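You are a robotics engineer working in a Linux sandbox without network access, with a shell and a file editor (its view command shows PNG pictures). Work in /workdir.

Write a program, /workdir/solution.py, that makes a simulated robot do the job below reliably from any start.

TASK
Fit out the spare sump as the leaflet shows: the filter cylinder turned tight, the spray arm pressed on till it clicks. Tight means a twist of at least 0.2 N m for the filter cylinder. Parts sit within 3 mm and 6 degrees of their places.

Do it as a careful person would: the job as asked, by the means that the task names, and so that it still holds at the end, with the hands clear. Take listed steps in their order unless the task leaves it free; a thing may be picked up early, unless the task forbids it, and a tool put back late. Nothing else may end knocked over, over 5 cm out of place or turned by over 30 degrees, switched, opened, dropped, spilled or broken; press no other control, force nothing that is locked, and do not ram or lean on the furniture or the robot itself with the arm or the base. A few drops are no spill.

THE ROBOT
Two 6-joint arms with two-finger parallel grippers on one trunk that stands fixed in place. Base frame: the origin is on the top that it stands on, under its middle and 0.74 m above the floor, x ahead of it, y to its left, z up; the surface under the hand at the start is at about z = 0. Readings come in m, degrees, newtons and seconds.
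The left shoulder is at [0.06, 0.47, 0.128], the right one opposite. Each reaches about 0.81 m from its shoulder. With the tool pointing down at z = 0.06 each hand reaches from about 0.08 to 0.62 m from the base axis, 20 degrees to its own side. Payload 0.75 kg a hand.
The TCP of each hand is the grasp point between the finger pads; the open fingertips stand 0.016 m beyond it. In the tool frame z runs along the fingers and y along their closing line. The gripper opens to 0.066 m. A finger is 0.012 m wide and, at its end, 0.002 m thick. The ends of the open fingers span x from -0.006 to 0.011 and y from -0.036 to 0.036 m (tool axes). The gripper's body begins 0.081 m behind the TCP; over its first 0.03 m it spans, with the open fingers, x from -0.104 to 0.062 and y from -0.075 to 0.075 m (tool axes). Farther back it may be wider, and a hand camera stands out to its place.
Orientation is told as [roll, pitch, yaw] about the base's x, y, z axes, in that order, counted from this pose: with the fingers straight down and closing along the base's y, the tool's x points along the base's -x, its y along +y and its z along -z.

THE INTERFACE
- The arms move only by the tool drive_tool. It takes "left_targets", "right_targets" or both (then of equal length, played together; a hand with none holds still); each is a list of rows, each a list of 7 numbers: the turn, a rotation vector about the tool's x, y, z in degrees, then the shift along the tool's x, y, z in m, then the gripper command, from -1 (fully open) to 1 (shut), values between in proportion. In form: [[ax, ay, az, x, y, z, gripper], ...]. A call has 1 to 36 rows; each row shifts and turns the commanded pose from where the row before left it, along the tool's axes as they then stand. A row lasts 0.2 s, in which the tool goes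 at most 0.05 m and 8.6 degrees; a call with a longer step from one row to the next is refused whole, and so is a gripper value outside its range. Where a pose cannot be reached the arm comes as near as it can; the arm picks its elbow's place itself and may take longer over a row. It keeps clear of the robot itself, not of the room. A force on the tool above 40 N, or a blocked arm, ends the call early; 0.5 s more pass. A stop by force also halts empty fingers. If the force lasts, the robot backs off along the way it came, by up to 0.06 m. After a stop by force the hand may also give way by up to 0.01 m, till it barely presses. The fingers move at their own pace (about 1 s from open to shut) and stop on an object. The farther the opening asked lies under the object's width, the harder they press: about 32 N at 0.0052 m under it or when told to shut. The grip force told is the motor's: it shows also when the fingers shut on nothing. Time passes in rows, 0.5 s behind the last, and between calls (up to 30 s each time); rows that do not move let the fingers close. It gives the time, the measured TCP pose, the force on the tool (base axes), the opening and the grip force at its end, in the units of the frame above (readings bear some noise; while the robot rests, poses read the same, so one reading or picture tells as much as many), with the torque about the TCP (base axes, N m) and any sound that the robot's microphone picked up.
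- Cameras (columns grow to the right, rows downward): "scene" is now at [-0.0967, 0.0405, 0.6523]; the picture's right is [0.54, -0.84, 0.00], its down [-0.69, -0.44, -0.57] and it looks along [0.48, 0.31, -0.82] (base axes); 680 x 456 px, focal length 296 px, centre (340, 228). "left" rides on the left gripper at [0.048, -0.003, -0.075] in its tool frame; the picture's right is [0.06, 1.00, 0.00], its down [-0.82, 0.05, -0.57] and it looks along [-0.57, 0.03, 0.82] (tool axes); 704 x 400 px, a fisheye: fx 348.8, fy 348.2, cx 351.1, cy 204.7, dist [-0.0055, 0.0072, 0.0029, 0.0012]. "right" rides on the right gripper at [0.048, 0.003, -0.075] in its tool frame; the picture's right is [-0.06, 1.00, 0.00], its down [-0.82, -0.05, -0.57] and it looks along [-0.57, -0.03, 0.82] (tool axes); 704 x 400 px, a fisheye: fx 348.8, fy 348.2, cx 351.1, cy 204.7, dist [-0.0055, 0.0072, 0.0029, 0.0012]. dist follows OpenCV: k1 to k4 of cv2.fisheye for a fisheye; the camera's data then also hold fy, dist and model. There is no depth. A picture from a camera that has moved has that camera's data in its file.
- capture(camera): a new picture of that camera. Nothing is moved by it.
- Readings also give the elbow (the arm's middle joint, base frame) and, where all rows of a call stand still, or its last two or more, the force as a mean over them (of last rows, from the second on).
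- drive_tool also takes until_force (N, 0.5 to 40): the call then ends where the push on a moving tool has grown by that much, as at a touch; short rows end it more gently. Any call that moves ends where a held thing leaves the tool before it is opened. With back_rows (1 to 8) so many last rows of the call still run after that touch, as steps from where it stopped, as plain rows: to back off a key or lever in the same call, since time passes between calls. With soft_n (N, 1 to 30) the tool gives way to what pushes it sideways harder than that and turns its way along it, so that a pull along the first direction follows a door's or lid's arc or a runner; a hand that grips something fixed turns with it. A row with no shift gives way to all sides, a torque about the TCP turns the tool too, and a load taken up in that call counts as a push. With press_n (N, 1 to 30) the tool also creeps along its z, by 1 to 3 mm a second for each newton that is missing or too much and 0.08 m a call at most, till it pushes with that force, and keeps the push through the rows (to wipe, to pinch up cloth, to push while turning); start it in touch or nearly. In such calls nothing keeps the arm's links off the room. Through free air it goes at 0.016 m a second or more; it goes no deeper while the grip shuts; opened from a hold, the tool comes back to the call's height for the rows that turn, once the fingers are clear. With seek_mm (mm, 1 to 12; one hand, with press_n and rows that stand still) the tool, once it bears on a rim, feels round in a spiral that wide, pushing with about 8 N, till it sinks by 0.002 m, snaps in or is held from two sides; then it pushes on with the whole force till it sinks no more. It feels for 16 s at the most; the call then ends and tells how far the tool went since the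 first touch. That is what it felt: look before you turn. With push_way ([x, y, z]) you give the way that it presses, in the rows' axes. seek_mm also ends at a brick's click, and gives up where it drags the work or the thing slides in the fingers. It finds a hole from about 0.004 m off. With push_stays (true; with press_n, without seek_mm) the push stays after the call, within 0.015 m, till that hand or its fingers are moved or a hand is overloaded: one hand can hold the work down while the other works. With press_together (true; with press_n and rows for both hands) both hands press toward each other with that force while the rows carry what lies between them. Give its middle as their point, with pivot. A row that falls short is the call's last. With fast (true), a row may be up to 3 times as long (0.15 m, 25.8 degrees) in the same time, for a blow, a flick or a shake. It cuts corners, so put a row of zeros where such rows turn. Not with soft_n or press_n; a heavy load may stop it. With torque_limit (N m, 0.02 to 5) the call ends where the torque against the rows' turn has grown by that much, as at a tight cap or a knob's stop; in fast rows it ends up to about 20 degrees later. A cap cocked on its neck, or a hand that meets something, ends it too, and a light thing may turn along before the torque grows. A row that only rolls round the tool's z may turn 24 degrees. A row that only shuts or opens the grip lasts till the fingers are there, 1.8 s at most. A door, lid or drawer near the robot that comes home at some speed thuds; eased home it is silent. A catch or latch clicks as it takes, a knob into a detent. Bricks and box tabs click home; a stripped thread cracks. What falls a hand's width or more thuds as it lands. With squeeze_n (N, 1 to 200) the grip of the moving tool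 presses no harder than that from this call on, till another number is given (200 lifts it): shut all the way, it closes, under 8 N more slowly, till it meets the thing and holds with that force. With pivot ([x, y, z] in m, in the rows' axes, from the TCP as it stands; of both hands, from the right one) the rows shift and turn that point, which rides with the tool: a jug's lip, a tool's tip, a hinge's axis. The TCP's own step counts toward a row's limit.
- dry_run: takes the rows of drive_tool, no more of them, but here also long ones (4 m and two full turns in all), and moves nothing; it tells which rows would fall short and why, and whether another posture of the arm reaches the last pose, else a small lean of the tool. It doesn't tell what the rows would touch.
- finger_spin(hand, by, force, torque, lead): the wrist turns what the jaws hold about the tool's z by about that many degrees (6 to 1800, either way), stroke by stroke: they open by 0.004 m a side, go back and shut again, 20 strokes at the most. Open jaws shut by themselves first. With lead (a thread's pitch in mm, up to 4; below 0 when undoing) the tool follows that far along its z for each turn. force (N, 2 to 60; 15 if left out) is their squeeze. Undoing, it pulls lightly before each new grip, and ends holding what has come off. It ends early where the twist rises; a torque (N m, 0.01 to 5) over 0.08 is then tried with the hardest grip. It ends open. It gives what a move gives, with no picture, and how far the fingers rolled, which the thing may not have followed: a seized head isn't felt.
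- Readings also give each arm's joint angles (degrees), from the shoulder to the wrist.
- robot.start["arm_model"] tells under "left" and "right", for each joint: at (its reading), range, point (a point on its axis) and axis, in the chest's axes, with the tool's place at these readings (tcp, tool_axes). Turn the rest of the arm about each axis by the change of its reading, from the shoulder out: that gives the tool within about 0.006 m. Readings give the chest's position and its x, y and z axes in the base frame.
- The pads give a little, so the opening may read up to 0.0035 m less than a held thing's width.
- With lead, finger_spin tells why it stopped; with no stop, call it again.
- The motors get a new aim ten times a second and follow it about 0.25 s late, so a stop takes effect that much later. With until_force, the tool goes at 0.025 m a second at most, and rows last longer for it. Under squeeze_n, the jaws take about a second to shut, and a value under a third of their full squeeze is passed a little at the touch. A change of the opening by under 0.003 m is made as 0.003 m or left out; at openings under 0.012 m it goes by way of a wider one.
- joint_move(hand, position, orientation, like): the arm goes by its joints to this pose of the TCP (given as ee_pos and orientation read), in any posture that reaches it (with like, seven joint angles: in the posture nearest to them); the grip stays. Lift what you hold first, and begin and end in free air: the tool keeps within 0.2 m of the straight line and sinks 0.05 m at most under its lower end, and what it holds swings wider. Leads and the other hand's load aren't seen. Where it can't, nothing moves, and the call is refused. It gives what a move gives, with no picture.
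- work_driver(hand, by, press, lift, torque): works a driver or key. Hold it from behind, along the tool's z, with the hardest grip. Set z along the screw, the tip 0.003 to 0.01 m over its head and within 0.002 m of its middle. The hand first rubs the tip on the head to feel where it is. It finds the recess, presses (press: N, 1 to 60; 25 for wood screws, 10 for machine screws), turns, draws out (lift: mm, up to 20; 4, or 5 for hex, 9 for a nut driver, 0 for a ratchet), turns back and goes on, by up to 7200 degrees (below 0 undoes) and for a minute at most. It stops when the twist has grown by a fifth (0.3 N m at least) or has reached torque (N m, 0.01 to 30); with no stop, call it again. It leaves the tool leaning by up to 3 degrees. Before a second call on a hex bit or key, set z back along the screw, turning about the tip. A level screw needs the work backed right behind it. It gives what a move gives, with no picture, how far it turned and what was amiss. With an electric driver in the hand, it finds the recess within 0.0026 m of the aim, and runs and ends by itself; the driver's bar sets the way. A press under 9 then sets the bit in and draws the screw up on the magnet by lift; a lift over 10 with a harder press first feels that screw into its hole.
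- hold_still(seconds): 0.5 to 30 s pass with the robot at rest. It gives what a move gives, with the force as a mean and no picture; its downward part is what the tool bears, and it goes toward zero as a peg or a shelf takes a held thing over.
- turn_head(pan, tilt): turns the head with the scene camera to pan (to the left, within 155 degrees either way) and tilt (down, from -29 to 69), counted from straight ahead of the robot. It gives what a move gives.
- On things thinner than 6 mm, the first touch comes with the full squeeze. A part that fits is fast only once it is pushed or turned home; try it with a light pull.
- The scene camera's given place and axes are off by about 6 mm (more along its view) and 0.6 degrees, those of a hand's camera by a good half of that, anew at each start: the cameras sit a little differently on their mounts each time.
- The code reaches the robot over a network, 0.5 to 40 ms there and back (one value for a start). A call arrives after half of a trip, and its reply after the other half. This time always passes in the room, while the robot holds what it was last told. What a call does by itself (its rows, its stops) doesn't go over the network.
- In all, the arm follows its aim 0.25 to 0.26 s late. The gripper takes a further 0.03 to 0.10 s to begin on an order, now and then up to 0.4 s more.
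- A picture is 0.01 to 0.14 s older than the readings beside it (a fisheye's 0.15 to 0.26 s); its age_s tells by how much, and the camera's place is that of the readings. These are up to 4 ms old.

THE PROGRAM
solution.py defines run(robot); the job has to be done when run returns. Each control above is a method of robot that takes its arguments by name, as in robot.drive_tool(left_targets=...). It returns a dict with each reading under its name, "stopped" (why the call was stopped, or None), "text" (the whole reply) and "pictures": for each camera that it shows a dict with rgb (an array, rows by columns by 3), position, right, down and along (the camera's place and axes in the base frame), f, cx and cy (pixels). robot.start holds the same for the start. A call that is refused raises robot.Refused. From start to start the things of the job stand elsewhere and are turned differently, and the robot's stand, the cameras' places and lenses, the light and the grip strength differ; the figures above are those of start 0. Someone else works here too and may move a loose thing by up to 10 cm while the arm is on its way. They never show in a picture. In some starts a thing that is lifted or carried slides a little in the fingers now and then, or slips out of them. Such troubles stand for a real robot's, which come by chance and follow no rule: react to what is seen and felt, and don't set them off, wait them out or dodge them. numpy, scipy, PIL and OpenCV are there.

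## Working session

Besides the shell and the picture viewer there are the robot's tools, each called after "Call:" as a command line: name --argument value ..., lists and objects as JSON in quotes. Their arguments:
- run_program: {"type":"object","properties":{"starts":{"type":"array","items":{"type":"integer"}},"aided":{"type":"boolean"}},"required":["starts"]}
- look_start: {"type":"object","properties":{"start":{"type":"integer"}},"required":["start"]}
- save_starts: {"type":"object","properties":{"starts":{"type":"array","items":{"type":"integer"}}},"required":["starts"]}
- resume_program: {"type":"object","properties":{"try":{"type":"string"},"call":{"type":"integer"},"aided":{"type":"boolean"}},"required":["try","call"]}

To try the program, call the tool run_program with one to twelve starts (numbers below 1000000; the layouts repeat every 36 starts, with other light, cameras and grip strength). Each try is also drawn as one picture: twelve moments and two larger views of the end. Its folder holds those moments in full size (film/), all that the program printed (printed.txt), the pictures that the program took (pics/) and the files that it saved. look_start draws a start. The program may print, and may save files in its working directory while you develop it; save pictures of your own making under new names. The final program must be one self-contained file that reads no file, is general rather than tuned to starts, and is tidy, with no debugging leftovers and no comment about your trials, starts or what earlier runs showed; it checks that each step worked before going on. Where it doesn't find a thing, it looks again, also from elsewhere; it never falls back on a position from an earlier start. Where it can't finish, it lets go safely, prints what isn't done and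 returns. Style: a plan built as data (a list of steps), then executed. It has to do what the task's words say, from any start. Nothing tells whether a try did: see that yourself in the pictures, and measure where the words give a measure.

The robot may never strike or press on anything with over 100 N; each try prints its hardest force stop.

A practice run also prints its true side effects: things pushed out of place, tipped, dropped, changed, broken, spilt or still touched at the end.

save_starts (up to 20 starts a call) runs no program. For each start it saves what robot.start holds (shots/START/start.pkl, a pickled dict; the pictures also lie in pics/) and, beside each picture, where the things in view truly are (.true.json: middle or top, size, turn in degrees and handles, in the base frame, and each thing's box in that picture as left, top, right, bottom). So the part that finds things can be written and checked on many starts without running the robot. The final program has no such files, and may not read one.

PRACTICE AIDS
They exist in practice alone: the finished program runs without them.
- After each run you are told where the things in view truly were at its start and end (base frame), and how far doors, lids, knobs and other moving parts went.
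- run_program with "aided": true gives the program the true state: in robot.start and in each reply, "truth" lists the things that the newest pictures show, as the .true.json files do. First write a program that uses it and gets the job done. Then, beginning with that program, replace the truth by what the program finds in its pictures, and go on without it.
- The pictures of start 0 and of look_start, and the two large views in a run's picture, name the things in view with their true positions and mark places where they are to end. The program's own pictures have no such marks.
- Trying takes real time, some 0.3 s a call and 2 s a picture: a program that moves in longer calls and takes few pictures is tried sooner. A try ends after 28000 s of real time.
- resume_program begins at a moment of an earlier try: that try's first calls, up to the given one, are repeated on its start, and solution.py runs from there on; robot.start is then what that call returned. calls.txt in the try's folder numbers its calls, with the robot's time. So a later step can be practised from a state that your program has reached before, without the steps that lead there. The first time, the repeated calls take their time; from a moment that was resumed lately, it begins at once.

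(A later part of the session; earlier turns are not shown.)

Call:
run_program --starts '[424,425,426,427,428,429,430,431,432,433,434,435]'

```text
start 424: the program ran to its end; ended at 532 s after 337 calls; force stops 0; side effects: none; picture: runs/041_start424/film.png
truly, at the start (base frame, m): flat filter screen middle [0.35, 0.148, 0.011], turned 23.0 degrees; bearing ring middle [0.238, -0.336, 0.006], turned -64.0 degrees; strainer basket middle [0.36, -0.337, 0.028], turned -17.0 degrees; short spray arm middle [0.259, -0.199, 0.013], turned 162.0 degrees; filter cylinder middle [0.471, -0.306, 0.034], turned -82.0 degrees; thumb nut middle [0.26, -0.551, 0.124], turned -90.0 degrees; chrome cover middle [0.385, 0.41, 0.011], turned 90.0 degrees; pump housing middle [0.246, -0.605, 0.111], turned -90.0 degrees; chrome cover middle [0.465, 0.407, 0.011], turned 90.0 degrees; scrap tray middle [0.26, -0.437, 0.013], turned -92.0 degrees; chrome cover middle [0.305, 0.407, 0.011], turned 90.0 degrees; blue handwheel middle [0.406, 0.322, 0.008], turned -90.0 degrees; thumb nut middle [0.26, -0.659, 0.124], turned -90.0 degrees; green handwheel middle [0.32, 0.322, 0.008], turned -56.0 degrees; red handwheel middle [0.492, 0.322, 0.008], turned -73.0 degrees; stem cap middle [0.24, 0.565, 0.008], turned 90.0 degrees
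truly, at the end (base frame, m): flat filter screen middle [0.32, -0.064, 0.083], turned -90.0 degrees; strainer basket middle [0.321, -0.105, 0.083], turned 90.0 degrees; short spray arm middle [0.32, -0.025, 0.141], turned 90.0 degrees; filter cylinder middle [0.32, -0.105, 0.058], turned -67.0 degrees; thumb nut middle [0.26, -0.551, 0.124], turned -90.0 degrees; pump housing middle [0.246, -0.605, 0.111], turned -90.0 degrees; thumb nut middle [0.26, -0.659, 0.124], turned -90.0 degrees; new impeller middle [0.26, -0.605, 0.099], turned -90.0 degrees; stem cap middle [0.24, 0.565, 0.008], turned 90.0 degrees; scrap tray middle [0.26, -0.437, 0.013], turned -92.0 degrees; chrome cover middle [0.305, 0.407, 0.011], turned 90.0 degrees; leaflet middle [0.514, -0.605, 0.133], turned -90.0 degrees; chrome cover middle [0.385, 0.41, 0.011], turned 90.0 degrees; scaled impeller middle [0.245, -0.75, 0.012], turned -70.0 degrees; green handwheel middle [0.32, 0.322, 0.008], turned -56.0 degrees; chrome cover middle [0.465, 0.407, 0.011], turned 90.0 degrees
The sump is fitted out.

start 425: the program ran to its end; ended at 579 s after 372 calls; force stops 0; side effects: none; picture: runs/041_start425/film.png
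truly, at the start (base frame, m): flat filter screen middle [0.349, 0.439, 0.011], turned 53.0 degrees; bearing ring middle [0.21, -0.015, 0.006], turned -32.0 degrees; strainer basket middle [0.415, -0.01, 0.028], turned -178.0 degrees; short spray arm middle [0.362, 0.072, 0.013], turned -4.0 degrees; filter cylinder middle [0.538, -0.036, 0.034], turned -119.0 degrees; thumb nut middle [0.26, -0.251, 0.124], turned -90.0 degrees; scrap tray middle [0.26, -0.137, 0.013], turned -92.0 degrees; pump housing middle [0.246, -0.305, 0.111], turned -90.0 degrees; thumb nut middle [0.26, -0.359, 0.124], turned -90.0 degrees; leaflet middle [0.619, 0.235, 0.133], turned -90.0 degrees; leaflet middle [0.514, -0.305, 0.133], turned -90.0 degrees; green handwheel middle [0.32, 0.622, 0.008], turned -56.0 degrees; blue handwheel middle [0.406, 0.622, 0.008], turned -90.0 degrees; red handwheel middle [0.492, 0.622, 0.008], turned -73.0 degrees
truly, at the end (base frame, m): flat filter screen middle [0.32, 0.235, 0.083], turned -89.0 degrees; strainer basket middle [0.32, 0.195, 0.083], turned 88.0 degrees; short spray arm middle [0.32, 0.275, 0.141], turned 90.0 degrees; filter cylinder middle [0.32, 0.195, 0.058], turned -74.0 degrees; thumb nut middle [0.26, -0.359, 0.124], turned -90.0 degrees; scaled impeller middle [0.245, -0.45, 0.012], turned -70.0 degrees; pump housing middle [0.246, -0.305, 0.111], turned -90.0 degrees; green handwheel middle [0.32, 0.622, 0.008], turned -56.0 degrees; chrome cover middle [0.305, 0.707, 0.011], turned 90.0 degrees; thumb nut middle [0.26, -0.251, 0.124], turned -90.0 degrees; blue handwheel middle [0.406, 0.622, 0.008], turned -90.0 degrees; chrome cover middle [0.385, 0.71, 0.011], turned 90.0 degrees; red handwheel middle [0.492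, 0.622, 0.008], turned -73.0 degrees; chrome cover middle [0.465, 0.707, 0.011], turned 90.0 degrees; leaflet middle [0.514, -0.305, 0.133], turned -90.0 degrees
Trouble as I try to put the bearing ring over the spindle: the bearing ring isn't where it was.
Trouble as I try to put the spray arm on the spindle: the spray arm slipped out of the fingers.
The sump is fitted out.

start 426: the program ran to its end; ended at 568 s after 367 calls; force stops 0; side effects: none; picture: runs/041_start426/film.png
truly, at the start (base frame, m): flat filter screen middle [0.367, 0.163, 0.011], turned -82.0 degrees; bearing ring middle [0.469, -0.167, 0.006], turned -162.0 degrees; strainer basket middle [0.608, -0.331, 0.028], turned 156.0 degrees; short spray arm middle [0.218, -0.223, 0.013], turned -37.0 degrees; filter cylinder middle [0.424, -0.337, 0.034], turned 119.0 degrees; chrome cover middle [0.385, 0.41, 0.011], turned 90.0 degrees; chrome cover middle [0.465, 0.407, 0.011], turned 90.0 degrees; chrome cover middle [0.305, 0.407, 0.011], turned 90.0 degrees; blue handwheel middle [0.406, 0.322, 0.008], turned -90.0 degrees; green handwheel middle [0.32, 0.322, 0.008], turned -56.0 degrees; thumb nut middle [0.26, -0.551, 0.124], turned -90.0 degrees; red handwheel middle [0.492, 0.322, 0.008], turned -73.0 degrees; scrap tray middle [0.26, -0.437, 0.013], turned -92.0 degrees; stem cap middle [0.24, 0.565, 0.008], turned 90.0 degrees; leaflet middle [0.619, 0.625, 0.133], turned -90.0 degrees; pump housing middle [0.246, -0.605, 0.111], turned -90.0 degrees
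truly, at the end (base frame, m): flat filter screen middle [0.32, -0.066, 0.083], turned -90.0 degrees; strainer basket middle [0.321, -0.105, 0.083], turned -90.0 degrees; short spray arm middle [0.32, -0.025, 0.141], turned -90.0 degrees; filter cylinder middle [0.32, -0.105, 0.058], turned 104.0 degrees; thumb nut middle [0.26, -0.551, 0.124], turned -90.0 degrees; pump housing middle [0.246, -0.605, 0.111], turned -90.0 degrees; thumb nut middle [0.26, -0.659, 0.124], turned -90.0 degrees; new impeller middle [0.26, -0.605, 0.099], turned -90.0 degrees; stem cap middle [0.24, 0.565, 0.008], turned 90.0 degrees; scrap tray middle [0.26, -0.437, 0.013], turned -92.0 degrees; chrome cover middle [0.305, 0.407, 0.011], turned 90.0 degrees; leaflet middle [0.514, -0.605, 0.133], turned -90.0 degrees; chrome cover middle [0.385, 0.41, 0.011], turned 90.0 degrees; scaled impeller middle [0.245, -0.75, 0.012], turned -70.0 degrees; green handwheel middle [0.32, 0.322, 0.008], turned -56.0 degrees; chrome cover middle [0.465, 0.407, 0.011], turned 90.0 degrees
The sump is fitted out.

start 427: the program ran to its end; ended at 488 s after 319 calls; force stops 0; side effects: none; picture: runs/041_start427/film.png
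truly, at the start (base frame, m): flat filter screen middle [0.386, 0.432, 0.011], turned 66.0 degrees; bearing ring middle [0.345, -0.012, 0.006], turned 37.0 degrees; strainer basket middle [0.529, -0.036, 0.028], turned -156.0 degrees; short spray arm middle [0.36, 0.077, 0.013], turned -1.0 degrees; filter cylinder middle [0.426, -0.022, 0.034], turned -92.0 degrees; thumb nut middle [0.26, -0.359, 0.124], turned -90.0 degrees; pump housing middle [0.246, -0.305, 0.111], turned -90.0 degrees; thumb nut middle [0.26, -0.251, 0.124], turned -90.0 degrees; leaflet middle [0.619, 0.235, 0.133], turned -90.0 degrees; scaled impeller middle [0.245, -0.45, 0.012], turned -70.0 degrees; leaflet middle [0.514, -0.305, 0.133], turned -90.0 degrees; blue handwheel middle [0.406, 0.622, 0.008], turned -90.0 degrees; green handwheel middle [0.32, 0.622, 0.008], turned -56.0 degrees; red handwheel middle [0.492, 0.622, 0.008], turned -73.0 degrees
truly, at the end (base frame, m): flat filter screen middle [0.32, 0.235, 0.083], turned -90.0 degrees; strainer basket middle [0.32, 0.194, 0.083], turned 90.0 degrees; short spray arm middle [0.32, 0.275, 0.141], turned -90.0 degrees; filter cylinder middle [0.32, 0.195, 0.058], turned 179.0 degrees; thumb nut middle [0.26, -0.359, 0.124], turned -90.0 degrees; scaled impeller middle [0.245, -0.45, 0.012], turned -70.0 degrees; pump housing middle [0.246, -0.305, 0.111], turned -90.0 degrees; green handwheel middle [0.32, 0.622, 0.008], turned -56.0 degrees; thumb nut middle [0.26, -0.251, 0.124], turned -90.0 degrees; chrome cover middle [0.305, 0.707, 0.011], turned 90.0 degrees; blue handwheel middle [0.406, 0.622, 0.008], turned -90.0 degrees; chrome cover middle [0.385, 0.71, 0.011], turned 90.0 degrees; red handwheel middle [0.492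, 0.622, 0.008], turned -73.0 degrees; chrome cover middle [0.465, 0.707, 0.011], turned 90.0 degrees; leaflet middle [0.514, -0.305, 0.133], turned -90.0 degrees; stem cap middle [0.24, 0.865, 0.008], turned 90.0 degrees
The sump is fitted out.

start 428: the program ran to its end; ended at 589 s after 395 calls; force stops 0; side effects: none; picture: runs/041_start428/film.png
truly, at the start (base frame, m): flat filter screen middle [0.372, 0.136, 0.011], turned 78.0 degrees; bearing ring middle [0.449, -0.336, 0.006], turned 31.0 degrees; strainer basket middle [0.608, -0.338, 0.028], turned 151.0 degrees; short spray arm middle [0.247, -0.23, 0.013], turned 0.0 degrees; filter cylinder middle [0.337, -0.318, 0.034], turned 170.0 degrees; thumb nut middle [0.26, -0.551, 0.124], turned -90.0 degrees; chrome cover middle [0.385, 0.41, 0.011], turned 90.0 degrees; chrome cover middle [0.465, 0.407, 0.011], turned 90.0 degrees; chrome cover middle [0.305, 0.407, 0.011], turned 90.0 degrees; scrap tray middle [0.26, -0.437, 0.013], turned -92.0 degrees; pump housing middle [0.246, -0.605, 0.111], turned -90.0 degrees; blue handwheel middle [0.406, 0.322, 0.008], turned -90.0 degrees; green handwheel middle [0.32, 0.322, 0.008], turned -56.0 degrees; red handwheel middle [0.492, 0.322, 0.008], turned -73.0 degrees; leaflet middle [0.514, -0.605, 0.133], turned -90.0 degrees; stem cap middle [0.24, 0.565, 0.008], turned 90.0 degrees
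truly, at the end (base frame, m): flat filter screen middle [0.32, -0.065, 0.083], turned -90.0 degrees; strainer basket middle [0.319, -0.105, 0.083], turned -90.0 degrees; short spray arm middle [0.32, -0.025, 0.141], turned 90.0 degrees; filter cylinder middle [0.32, -0.105, 0.058], turned -174.0 degrees; thumb nut middle [0.26, -0.551, 0.124], turned -90.0 degrees; pump housing middle [0.246, -0.605, 0.111], turned -90.0 degrees; thumb nut middle [0.26, -0.659, 0.124], turned -90.0 degrees; new impeller middle [0.26, -0.605, 0.099], turned -90.0 degrees; stem cap middle [0.24, 0.565, 0.008], turned 90.0 degrees; scrap tray middle [0.26, -0.437, 0.013], turned -92.0 degrees; chrome cover middle [0.305, 0.407, 0.011], turned 90.0 degrees; leaflet middle [0.514, -0.605, 0.133], turned -90.0 degrees; chrome cover middle [0.385, 0.41, 0.011], turned 90.0 degrees; scaled impeller middle [0.245, -0.75, 0.012], turned -70.0 degrees; green handwheel middle [0.32, 0.322, 0.008], turned -56.0 degrees; chrome cover middle [0.465, 0.407, 0.011], turned 90.0 degrees
The sump is fitted out.

start 429: the program ran to its end; ended at 581 s after 374 calls; force stops 0; side effects: none; picture: runs/041_start429/film.png
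truly, at the start (base frame, m): flat filter screen middle [0.297, 0.179, 0.011], turned 92.0 degrees; bearing ring middle [0.183, -0.191, 0.006], turned 92.0 degrees; strainer basket middle [0.454, -0.313, 0.028], turned 157.0 degrees; short spray arm middle [0.36, -0.223, 0.013], turned -1.0 degrees; filter cylinder middle [0.117, -0.179, 0.034], turned -93.0 degrees; thumb nut middle [0.26, -0.551, 0.124], turned -90.0 degrees; chrome cover middle [0.305, 0.407, 0.011], turned 90.0 degrees; pump housing middle [0.246, -0.605, 0.111], turned -90.0 degrees; chrome cover middle [0.385, 0.41, 0.011], turned 90.0 degrees; stem cap middle [0.24, 0.565, 0.008], turned 90.0 degrees; scrap tray middle [0.26, -0.437, 0.013], turned -92.0 degrees; green handwheel middle [0.32, 0.322, 0.008], turned -56.0 degrees; thumb nut middle [0.26, -0.659, 0.124], turned -90.0 degrees; chrome cover middle [0.465, 0.407, 0.011], turned 90.0 degrees; blue handwheel middle [0.406, 0.322, 0.008], turned -90.0 degrees; leaflet middle [0.514, -0.605, 0.133], turned -90.0 degrees
truly, at the end (base frame, m): flat filter screen middle [0.319, -0.066, 0.083], turned -90.0 degrees; strainer basket middle [0.319, -0.105, 0.083], turned -90.0 degrees; short spray arm middle [0.32, -0.025, 0.141], turned -90.0 degrees; filter cylinder middle [0.32, -0.105, 0.058], turned -19.0 degrees; thumb nut middle [0.26, -0.551, 0.124], turned -90.0 degrees; pump housing middle [0.246, -0.605, 0.111], turned -90.0 degrees; thumb nut middle [0.26, -0.659, 0.124], turned -90.0 degrees; new impeller middle [0.26, -0.605, 0.099], turned -90.0 degrees; stem cap middle [0.24, 0.565, 0.008], turned 90.0 degrees; scrap tray middle [0.26, -0.437, 0.013], turned -92.0 degrees; chrome cover middle [0.305, 0.407, 0.011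], turned 90.0 degrees; leaflet middle [0.514, -0.605, 0.133], turned -90.0 degrees; chrome cover middle [0.385, 0.41, 0.011], turned 90.0 degrees; scaled impeller middle [0.245, -0.75, 0.012], turned -70.0 degrees; green handwheel middle [0.32, 0.322, 0.008], turned -56.0 degrees; chrome cover middle [0.465, 0.407, 0.011], turned 90.0 degrees
The sump is fitted out.

start 430: the program ran to its end; ended at 559 s after 360 calls; force stops 0; side effects: none; picture: runs/041_start430/film.png
truly, at the start (base frame, m): flat filter screen middle [0.336, 0.431, 0.011], turned 34.0 degrees; bearing ring middle [0.153, 0.041, 0.006], turned 131.0 degrees; strainer basket middle [0.365, -0.069, 0.028], turned 16.0 degrees; short spray arm middle [0.351, 0.08, 0.013], turned 0.0 degrees; filter cylinder middle [0.506, -0.028, 0.034], turned -110.0 degrees; thumb nut middle [0.26, -0.359, 0.124], turned -90.0 degrees; pump housing middle [0.246, -0.305, 0.111], turned -90.0 degrees; thumb nut middle [0.26, -0.251, 0.124], turned -90.0 degrees; scaled impeller middle [0.245, -0.45, 0.012], turned -70.0 degrees; leaflet middle [0.514, -0.305, 0.133], turned -90.0 degrees; leaflet middle [0.616, 0.251, 0.133], turned -90.0 degrees
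truly, at the end (base frame, m): flat filter screen middle [0.32, 0.235, 0.083], turned -90.0 degrees; strainer basket middle [0.32, 0.196, 0.083], turned 91.0 degrees; short spray arm middle [0.32, 0.275, 0.141], turned -90.0 degrees; filter cylinder middle [0.32, 0.195, 0.058], turned 11.0 degrees; thumb nut middle [0.26, -0.359, 0.124], turned -90.0 degrees; scaled impeller middle [0.245, -0.45, 0.012], turned -70.0 degrees; pump housing middle [0.246, -0.305, 0.111], turned -90.0 degrees; green handwheel middle [0.32, 0.622, 0.008], turned -56.0 degrees; thumb nut middle [0.26, -0.251, 0.124], turned -90.0 degrees; chrome cover middle [0.305, 0.707, 0.011], turned 90.0 degrees; blue handwheel middle [0.406, 0.622, 0.008], turned -90.0 degrees; chrome cover middle [0.385, 0.71, 0.011], turned 90.0 degrees; red handwheel middle [0.492, 0.622, 0.008], turned -73.0 degrees; chrome cover middle [0.465, 0.707, 0.011], turned 90.0 degrees; leaflet middle [0.514, -0.305, 0.133], turned -90.0 degrees; stem cap middle [0.24, 0.865, 0.008], turned 90.0 degrees
Trouble as I try to lay the flat filter screen into the sump: the flat filter screen isn't where it was.
The sump is fitted out.

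start 431: the program ran to its end; ended at 644 s after 397 calls; force stops 0; side effects: none; picture: runs/041_start431/film.png
truly, at the start (base frame, m): flat filter screen middle [0.228, 0.144, 0.011], turned 103.0 degrees; bearing ring middle [0.23, -0.276, 0.006], turned 99.0 degrees; strainer basket middle [0.37, -0.335, 0.028], turned -25.0 degrees; short spray arm middle [0.319, -0.201, 0.013], turned 1.0 degrees; filter cylinder middle [0.123, -0.301, 0.034], turned 178.0 degrees; thumb nut middle [0.26, -0.551, 0.124], turned -90.0 degrees; chrome cover middle [0.385, 0.41, 0.011], turned 90.0 degrees; chrome cover middle [0.465, 0.407, 0.011], turned 90.0 degrees; scrap tray middle [0.26, -0.437, 0.013], turned -92.0 degrees; chrome cover middle [0.305, 0.407, 0.011], turned 90.0 degrees; pump housing middle [0.246, -0.605, 0.111], turned -90.0 degrees; blue handwheel middle [0.406, 0.322, 0.008], turned -90.0 degrees; green handwheel middle [0.32, 0.322, 0.008], turned -56.0 degrees; red handwheel middle [0.492, 0.322, 0.008], turned -73.0 degrees; stem cap middle [0.24, 0.565, 0.008], turned 90.0 degrees; leaflet middle [0.619, 0.625, 0.133], turned -90.0 degrees
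truly, at the end (base frame, m): flat filter screen middle [0.32, -0.066, 0.083], turned -90.0 degrees; strainer basket middle [0.32, -0.106, 0.083], turned 89.0 degrees; short spray arm middle [0.32, -0.025, 0.141], turned -90.0 degrees; filter cylinder middle [0.32, -0.105, 0.058], turned 150.0 degrees; thumb nut middle [0.26, -0.551, 0.124], turned -90.0 degrees; pump housing middle [0.246, -0.605, 0.111], turned -90.0 degrees; thumb nut middle [0.26, -0.659, 0.124], turned -90.0 degrees; new impeller middle [0.26, -0.605, 0.099], turned -90.0 degrees; stem cap middle [0.24, 0.565, 0.008], turned 90.0 degrees; scrap tray middle [0.26, -0.437, 0.013], turned -92.0 degrees; chrome cover middle [0.305, 0.407, 0.011], turned 90.0 degrees; leaflet middle [0.514, -0.605, 0.133], turned -90.0 degrees; chrome cover middle [0.385, 0.41, 0.011], turned 90.0 degrees; scaled impeller middle [0.245, -0.75, 0.012], turned -70.0 degrees; green handwheel middle [0.32, 0.322, 0.008], turned -56.0 degrees; chrome cover middle [0.465, 0.407, 0.011], turned 90.0 degrees
Trouble as I try to lay the flat filter screen into the sump: the flat filter screen isn't where it was.
The sump is fitted out.

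start 432: the program ran to its end; ended at 446 s after 303 calls; force stops 0; side effects: none; picture: runs/041_start432/film.png
truly, at the start (base frame, m): flat filter screen middle [0.365, 0.446, 0.011], turned -46.0 degrees; bearing ring middle [0.476, 0.161, 0.006], turned 89.0 degrees; strainer basket middle [0.378, -0.022, 0.028], turned -45.0 degrees; short spray arm middle [0.37, 0.082, 0.013], turned 2.0 degrees; filter cylinder middle [0.479, -0.026, 0.034], turned 172.0 degrees; thumb nut middle [0.26, -0.359, 0.124], turned -90.0 degrees; pump housing middle [0.246, -0.305, 0.111], turned -90.0 degrees; thumb nut middle [0.26, -0.251, 0.124], turned -90.0 degrees; scaled impeller middle [0.245, -0.45, 0.012], turned -70.0 degrees; leaflet middle [0.619, 0.235, 0.133], turned -90.0 degrees; leaflet middle [0.514, -0.305, 0.133], turned -90.0 degrees; green handwheel middle [0.32, 0.622, 0.008], turned -56.0 degrees; blue handwheel middle [0.406, 0.622, 0.008], turned -90.0 degrees; red handwheel middle [0.492, 0.622, 0.008], turned -73.0 degrees
truly, at the end (base frame, m): flat filter screen middle [0.32, 0.235, 0.083], turned -90.0 degrees; strainer basket middle [0.32, 0.195, 0.083], turned 89.0 degrees; short spray arm middle [0.32, 0.275, 0.141], turned -90.0 degrees; filter cylinder middle [0.32, 0.195, 0.058], turned 97.0 degrees; thumb nut middle [0.26, -0.359, 0.124], turned -90.0 degrees; scaled impeller middle [0.245, -0.45, 0.012], turned -70.0 degrees; green handwheel middle [0.32, 0.622, 0.008], turned -56.0 degrees; pump housing middle [0.246, -0.305, 0.111], turned -90.0 degrees; chrome cover middle [0.305, 0.707, 0.011], turned 90.0 degrees; blue handwheel middle [0.406, 0.622, 0.008], turned -90.0 degrees; thumb nut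 middle [0.26, -0.251, 0.124], turned -90.0 degrees; chrome cover middle [0.385, 0.71, 0.011], turned 90.0 degrees; red handwheel middle [0.492, 0.622, 0.008], turned -73.0 degrees; chrome cover middle [0.465, 0.707, 0.011], turned 90.0 degrees; leaflet middle [0.514, -0.305, 0.133], turned -90.0 degrees; stem cap middle [0.24, 0.865, 0.008], turned 90.0 degrees
The sump is fitted out.

start 433: the program ran to its end; ended at 617 s after 413 calls; force stops 0; side effects: none; picture: runs/041_start433/film.png
truly, at the start (base frame, m): flat filter screen middle [0.282, 0.163, 0.011], turned 165.0 degrees; bearing ring middle [0.411, -0.322, 0.006], turned 38.0 degrees; strainer basket middle [0.122, -0.317, 0.028], turned 25.0 degrees; short spray arm middle [0.228, -0.214, 0.013], turned -3.0 degrees; filter cylinder middle [0.448, -0.149, 0.034], turned -44.0 degrees; thumb nut middle [0.26, -0.551, 0.124], turned -90.0 degrees; chrome cover middle [0.385, 0.41, 0.011], turned 90.0 degrees; pump housing middle [0.246, -0.605, 0.111], turned -90.0 degrees; chrome cover middle [0.465, 0.407, 0.011], turned 90.0 degrees; scrap tray middle [0.26, -0.437, 0.013], turned -92.0 degrees; chrome cover middle [0.305, 0.407, 0.011], turned 90.0 degrees; thumb nut middle [0.26, -0.659, 0.124], turned -90.0 degrees; blue handwheel middle [0.406, 0.322, 0.008], turned -90.0 degrees; green handwheel middle [0.32, 0.322, 0.008], turned -56.0 degrees; red handwheel middle [0.492, 0.322, 0.008], turned -73.0 degrees; leaflet middle [0.618, 0.625, 0.133], turned -90.0 degrees
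truly, at the end (base frame, m): flat filter screen middle [0.32, -0.065, 0.083], turned -90.0 degrees; strainer basket middle [0.32, -0.106, 0.083], turned -89.0 degrees; short spray arm middle [0.32, -0.025, 0.141], turned 90.0 degrees; filter cylinder middle [0.32, -0.105, 0.058], turned -117.0 degrees; thumb nut middle [0.26, -0.551, 0.124], turned -90.0 degrees; pump housing middle [0.246, -0.605, 0.111], turned -90.0 degrees; thumb nut middle [0.26, -0.659, 0.124], turned -90.0 degrees; new impeller middle [0.26, -0.605, 0.099], turned -90.0 degrees; stem cap middle [0.24, 0.565, 0.008], turned 90.0 degrees; scrap tray middle [0.26, -0.437, 0.013], turned -92.0 degrees; chrome cover middle [0.305, 0.407, 0.011], turned 90.0 degrees; chrome cover middle [0.385, 0.41, 0.011], turned 90.0 degrees; leaflet middle [0.514, -0.605, 0.133], turned -90.0 degrees; scaled impeller middle [0.245, -0.75, 0.012], turned -70.0 degrees; green handwheel middle [0.32, 0.322, 0.008], turned -56.0 degrees; chrome cover middle [0.465, 0.407, 0.011], turned 90.0 degrees
The sump is fitted out.

start 434: the program ran to its end; ended at 436 s after 296 calls; force stops 0; side effects: none; picture: runs/041_start434/film.png
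truly, at the start (base frame, m): flat filter screen middle [0.289, 0.065, 0.011], turned 171.0 degrees; bearing ring middle [0.275, -0.395, 0.006], turned -15.0 degrees; strainer basket middle [0.365, -0.492, 0.028], turned -73.0 degrees; short spray arm middle [0.36, -0.323, 0.013], turned -1.0 degrees; filter cylinder middle [0.45, -0.415, 0.034], turned -75.0 degrees; leaflet middle [0.619, 0.525, 0.133], turned -90.0 degrees; chrome cover middle [0.385, 0.31, 0.011], turned 90.0 degrees; thumb nut middle [0.26, -0.651, 0.124], turned -90.0 degrees; stem cap middle [0.24, 0.465, 0.008], turned 90.0 degrees; chrome cover middle [0.465, 0.307, 0.011], turned 90.0 degrees; scrap tray middle [0.26, -0.537, 0.013], turned -92.0 degrees; chrome cover middle [0.305, 0.307, 0.011], turned 90.0 degrees; pump housing middle [0.246, -0.705, 0.111], turned -90.0 degrees; blue handwheel middle [0.406, 0.222, 0.008], turned -90.0 degrees; green handwheel middle [0.32, 0.222, 0.008], turned -56.0 degrees; red handwheel middle [0.492, 0.222, 0.008], turned -73.0 degrees
truly, at the end (base frame, m): flat filter screen middle [0.32, -0.165, 0.083], turned -89.0 degrees; strainer basket middle [0.321, -0.204, 0.083], turned -90.0 degrees; short spray arm middle [0.32, -0.125, 0.141], turned 89.0 degrees; filter cylinder middle [0.32, -0.205, 0.058], turned -106.0 degrees; thumb nut middle [0.26, -0.651, 0.124], turned -90.0 degrees; pump housing middle [0.246, -0.705, 0.111], turned -90.0 degrees; thumb nut middle [0.26, -0.759, 0.124], turned -90.0 degrees; scrap tray middle [0.26, -0.537, 0.013], turned -92.0 degrees; stem cap middle [0.24, 0.465, 0.008], turned 90.0 degrees; leaflet middle [0.514, -0.705, 0.133], turned -90.0 degrees; chrome cover middle [0.305, 0.307, 0.011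], turned 90.0 degrees; chrome cover middle [0.385, 0.31, 0.011], turned 90.0 degrees; leaflet middle [0.619, 0.525, 0.133], turned -90.0 degrees; scaled impeller middle [0.245, -0.85, 0.012], turned -70.0 degrees; chrome cover middle [0.465, 0.307, 0.011], turned 90.0 degrees; green handwheel middle [0.32, 0.222, 0.008], turned -56.0 degrees
The sump is fitted out.

start 435: the program ran to its end; ended at 505 s after 350 calls; force stops 0; side effects: none; picture: runs/041_start435/film.png
truly, at the start (base frame, m): flat filter screen middle [0.372, 0.447, 0.011], turned 175.0 degrees; bearing ring middle [0.355, -0.15, 0.006], turned -166.0 degrees; strainer basket middle [0.339, -0.016, 0.028], turned 159.0 degrees; short spray arm middle [0.322, 0.076, 0.013], turned 4.0 degrees; filter cylinder middle [0.428, -0.01, 0.034], turned -87.0 degrees; thumb nut middle [0.26, -0.251, 0.124], turned -90.0 degrees; scrap tray middle [0.26, -0.137, 0.013], turned -92.0 degrees; pump housing middle [0.246, -0.305, 0.111], turned -90.0 degrees; thumb nut middle [0.26, -0.359, 0.124], turned -90.0 degrees; leaflet middle [0.613, 0.209, 0.133], turned -90.0 degrees; leaflet middle [0.514, -0.305, 0.133], turned -90.0 degrees
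truly, at the end (base frame, m): flat filter screen middle [0.319, 0.235, 0.083], turned -90.0 degrees; strainer basket middle [0.32, 0.195, 0.083], turned -89.0 degrees; short spray arm middle [0.32, 0.275, 0.141], turned 90.0 degrees; filter cylinder middle [0.32, 0.195, 0.058], turned -162.0 degrees; thumb nut middle [0.26, -0.359, 0.124], turned -90.0 degrees; scaled impeller middle [0.245, -0.45, 0.012], turned -70.0 degrees; pump housing middle [0.246, -0.305, 0.111], turned -90.0 degrees; green handwheel middle [0.32, 0.622, 0.008], turned -56.0 degrees; chrome cover middle [0.305, 0.707, 0.011], turned 90.0 degrees; blue handwheel middle [0.406, 0.622, 0.008], turned -90.0 degrees; thumb nut middle [0.26, -0.251, 0.124], turned -90.0 degrees; chrome cover middle [0.385, 0.71, 0.011], turned 90.0 degrees; red handwheel middle [0.492, 0.622, 0.008], turned -73.0 degrees; chrome cover middle [0.465, 0.707, 0.011], turned 90.0 degrees; leaflet middle [0.514, -0.305, 0.133], turned -90.0 degrees; stem cap middle [0.24, 0.865, 0.008], turned 90.0 degrees
The sump is fitted out.
```

```bash
cd /workdir && md5sum solution.py runs/041_start424/solution.py && ls runs/041_start424/pics | tail -4 && python3 - <<'E'
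import glob,cv2,numpy as np,os
tiles=[]
for s in range(424,436):
    f=sorted(x for x in glob.glob(f'runs/041_start{s}/pics/*') if x.endswith(('.png','.jpg')) and 'scene' not in x)
    def blueless(p): return cv2.imread(p)
    k={425:-13}.get(s,-9)
    im=cv2.imread(f[k])[40:330,190:520]
    im=np.clip((im/255.)**.7*255,0,255).astype(np.uint8); cv2.putText(im,f'{s} {os.path.basename(f[k])[:3]}',(4,20),0,.6,(0,255,255),2)
    tiles.append(cv2.resize(im,(280,246)))
cv2.imwrite('v/a.png',np.vstack([np.hstack(tiles[i:i+4]) for i in (0,4,8)]))
E
```

```text
81e53d6cc75dfdc51a82d0811875b1cc  solution.py
81e53d6cc75dfdc51a82d0811875b1cc  runs/041_start424/solution.py
343_right.json
343_right.png
373_right.json
373_right.png
```

View /workdir/v/a.png

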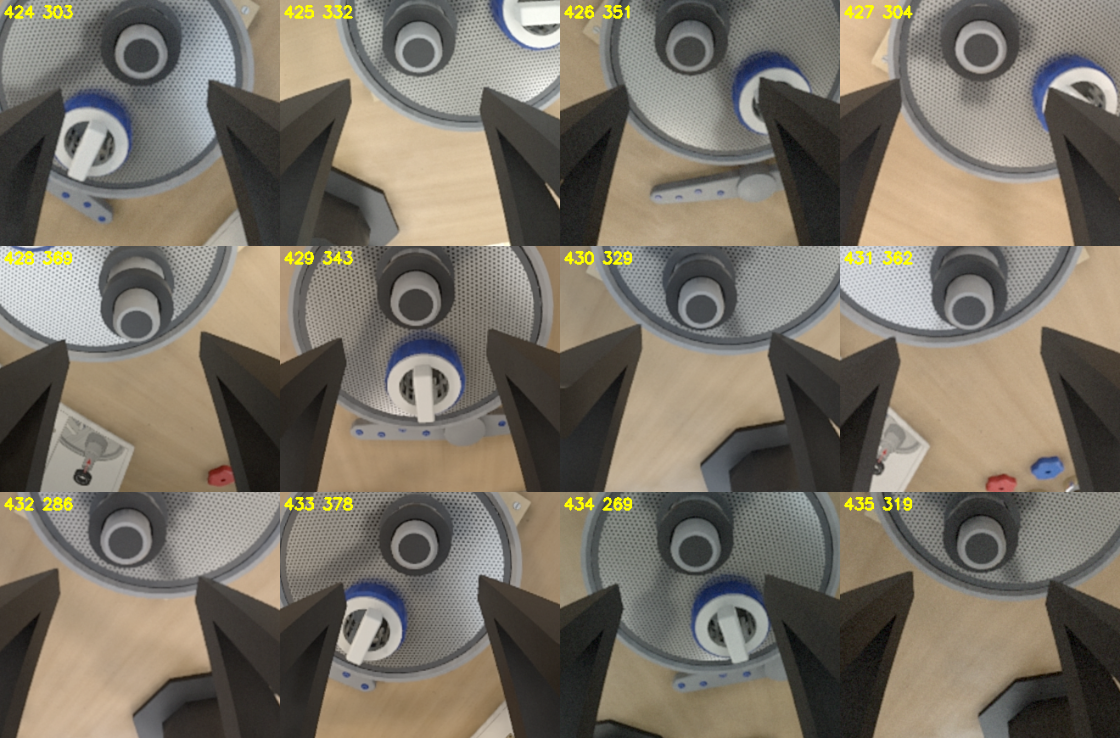

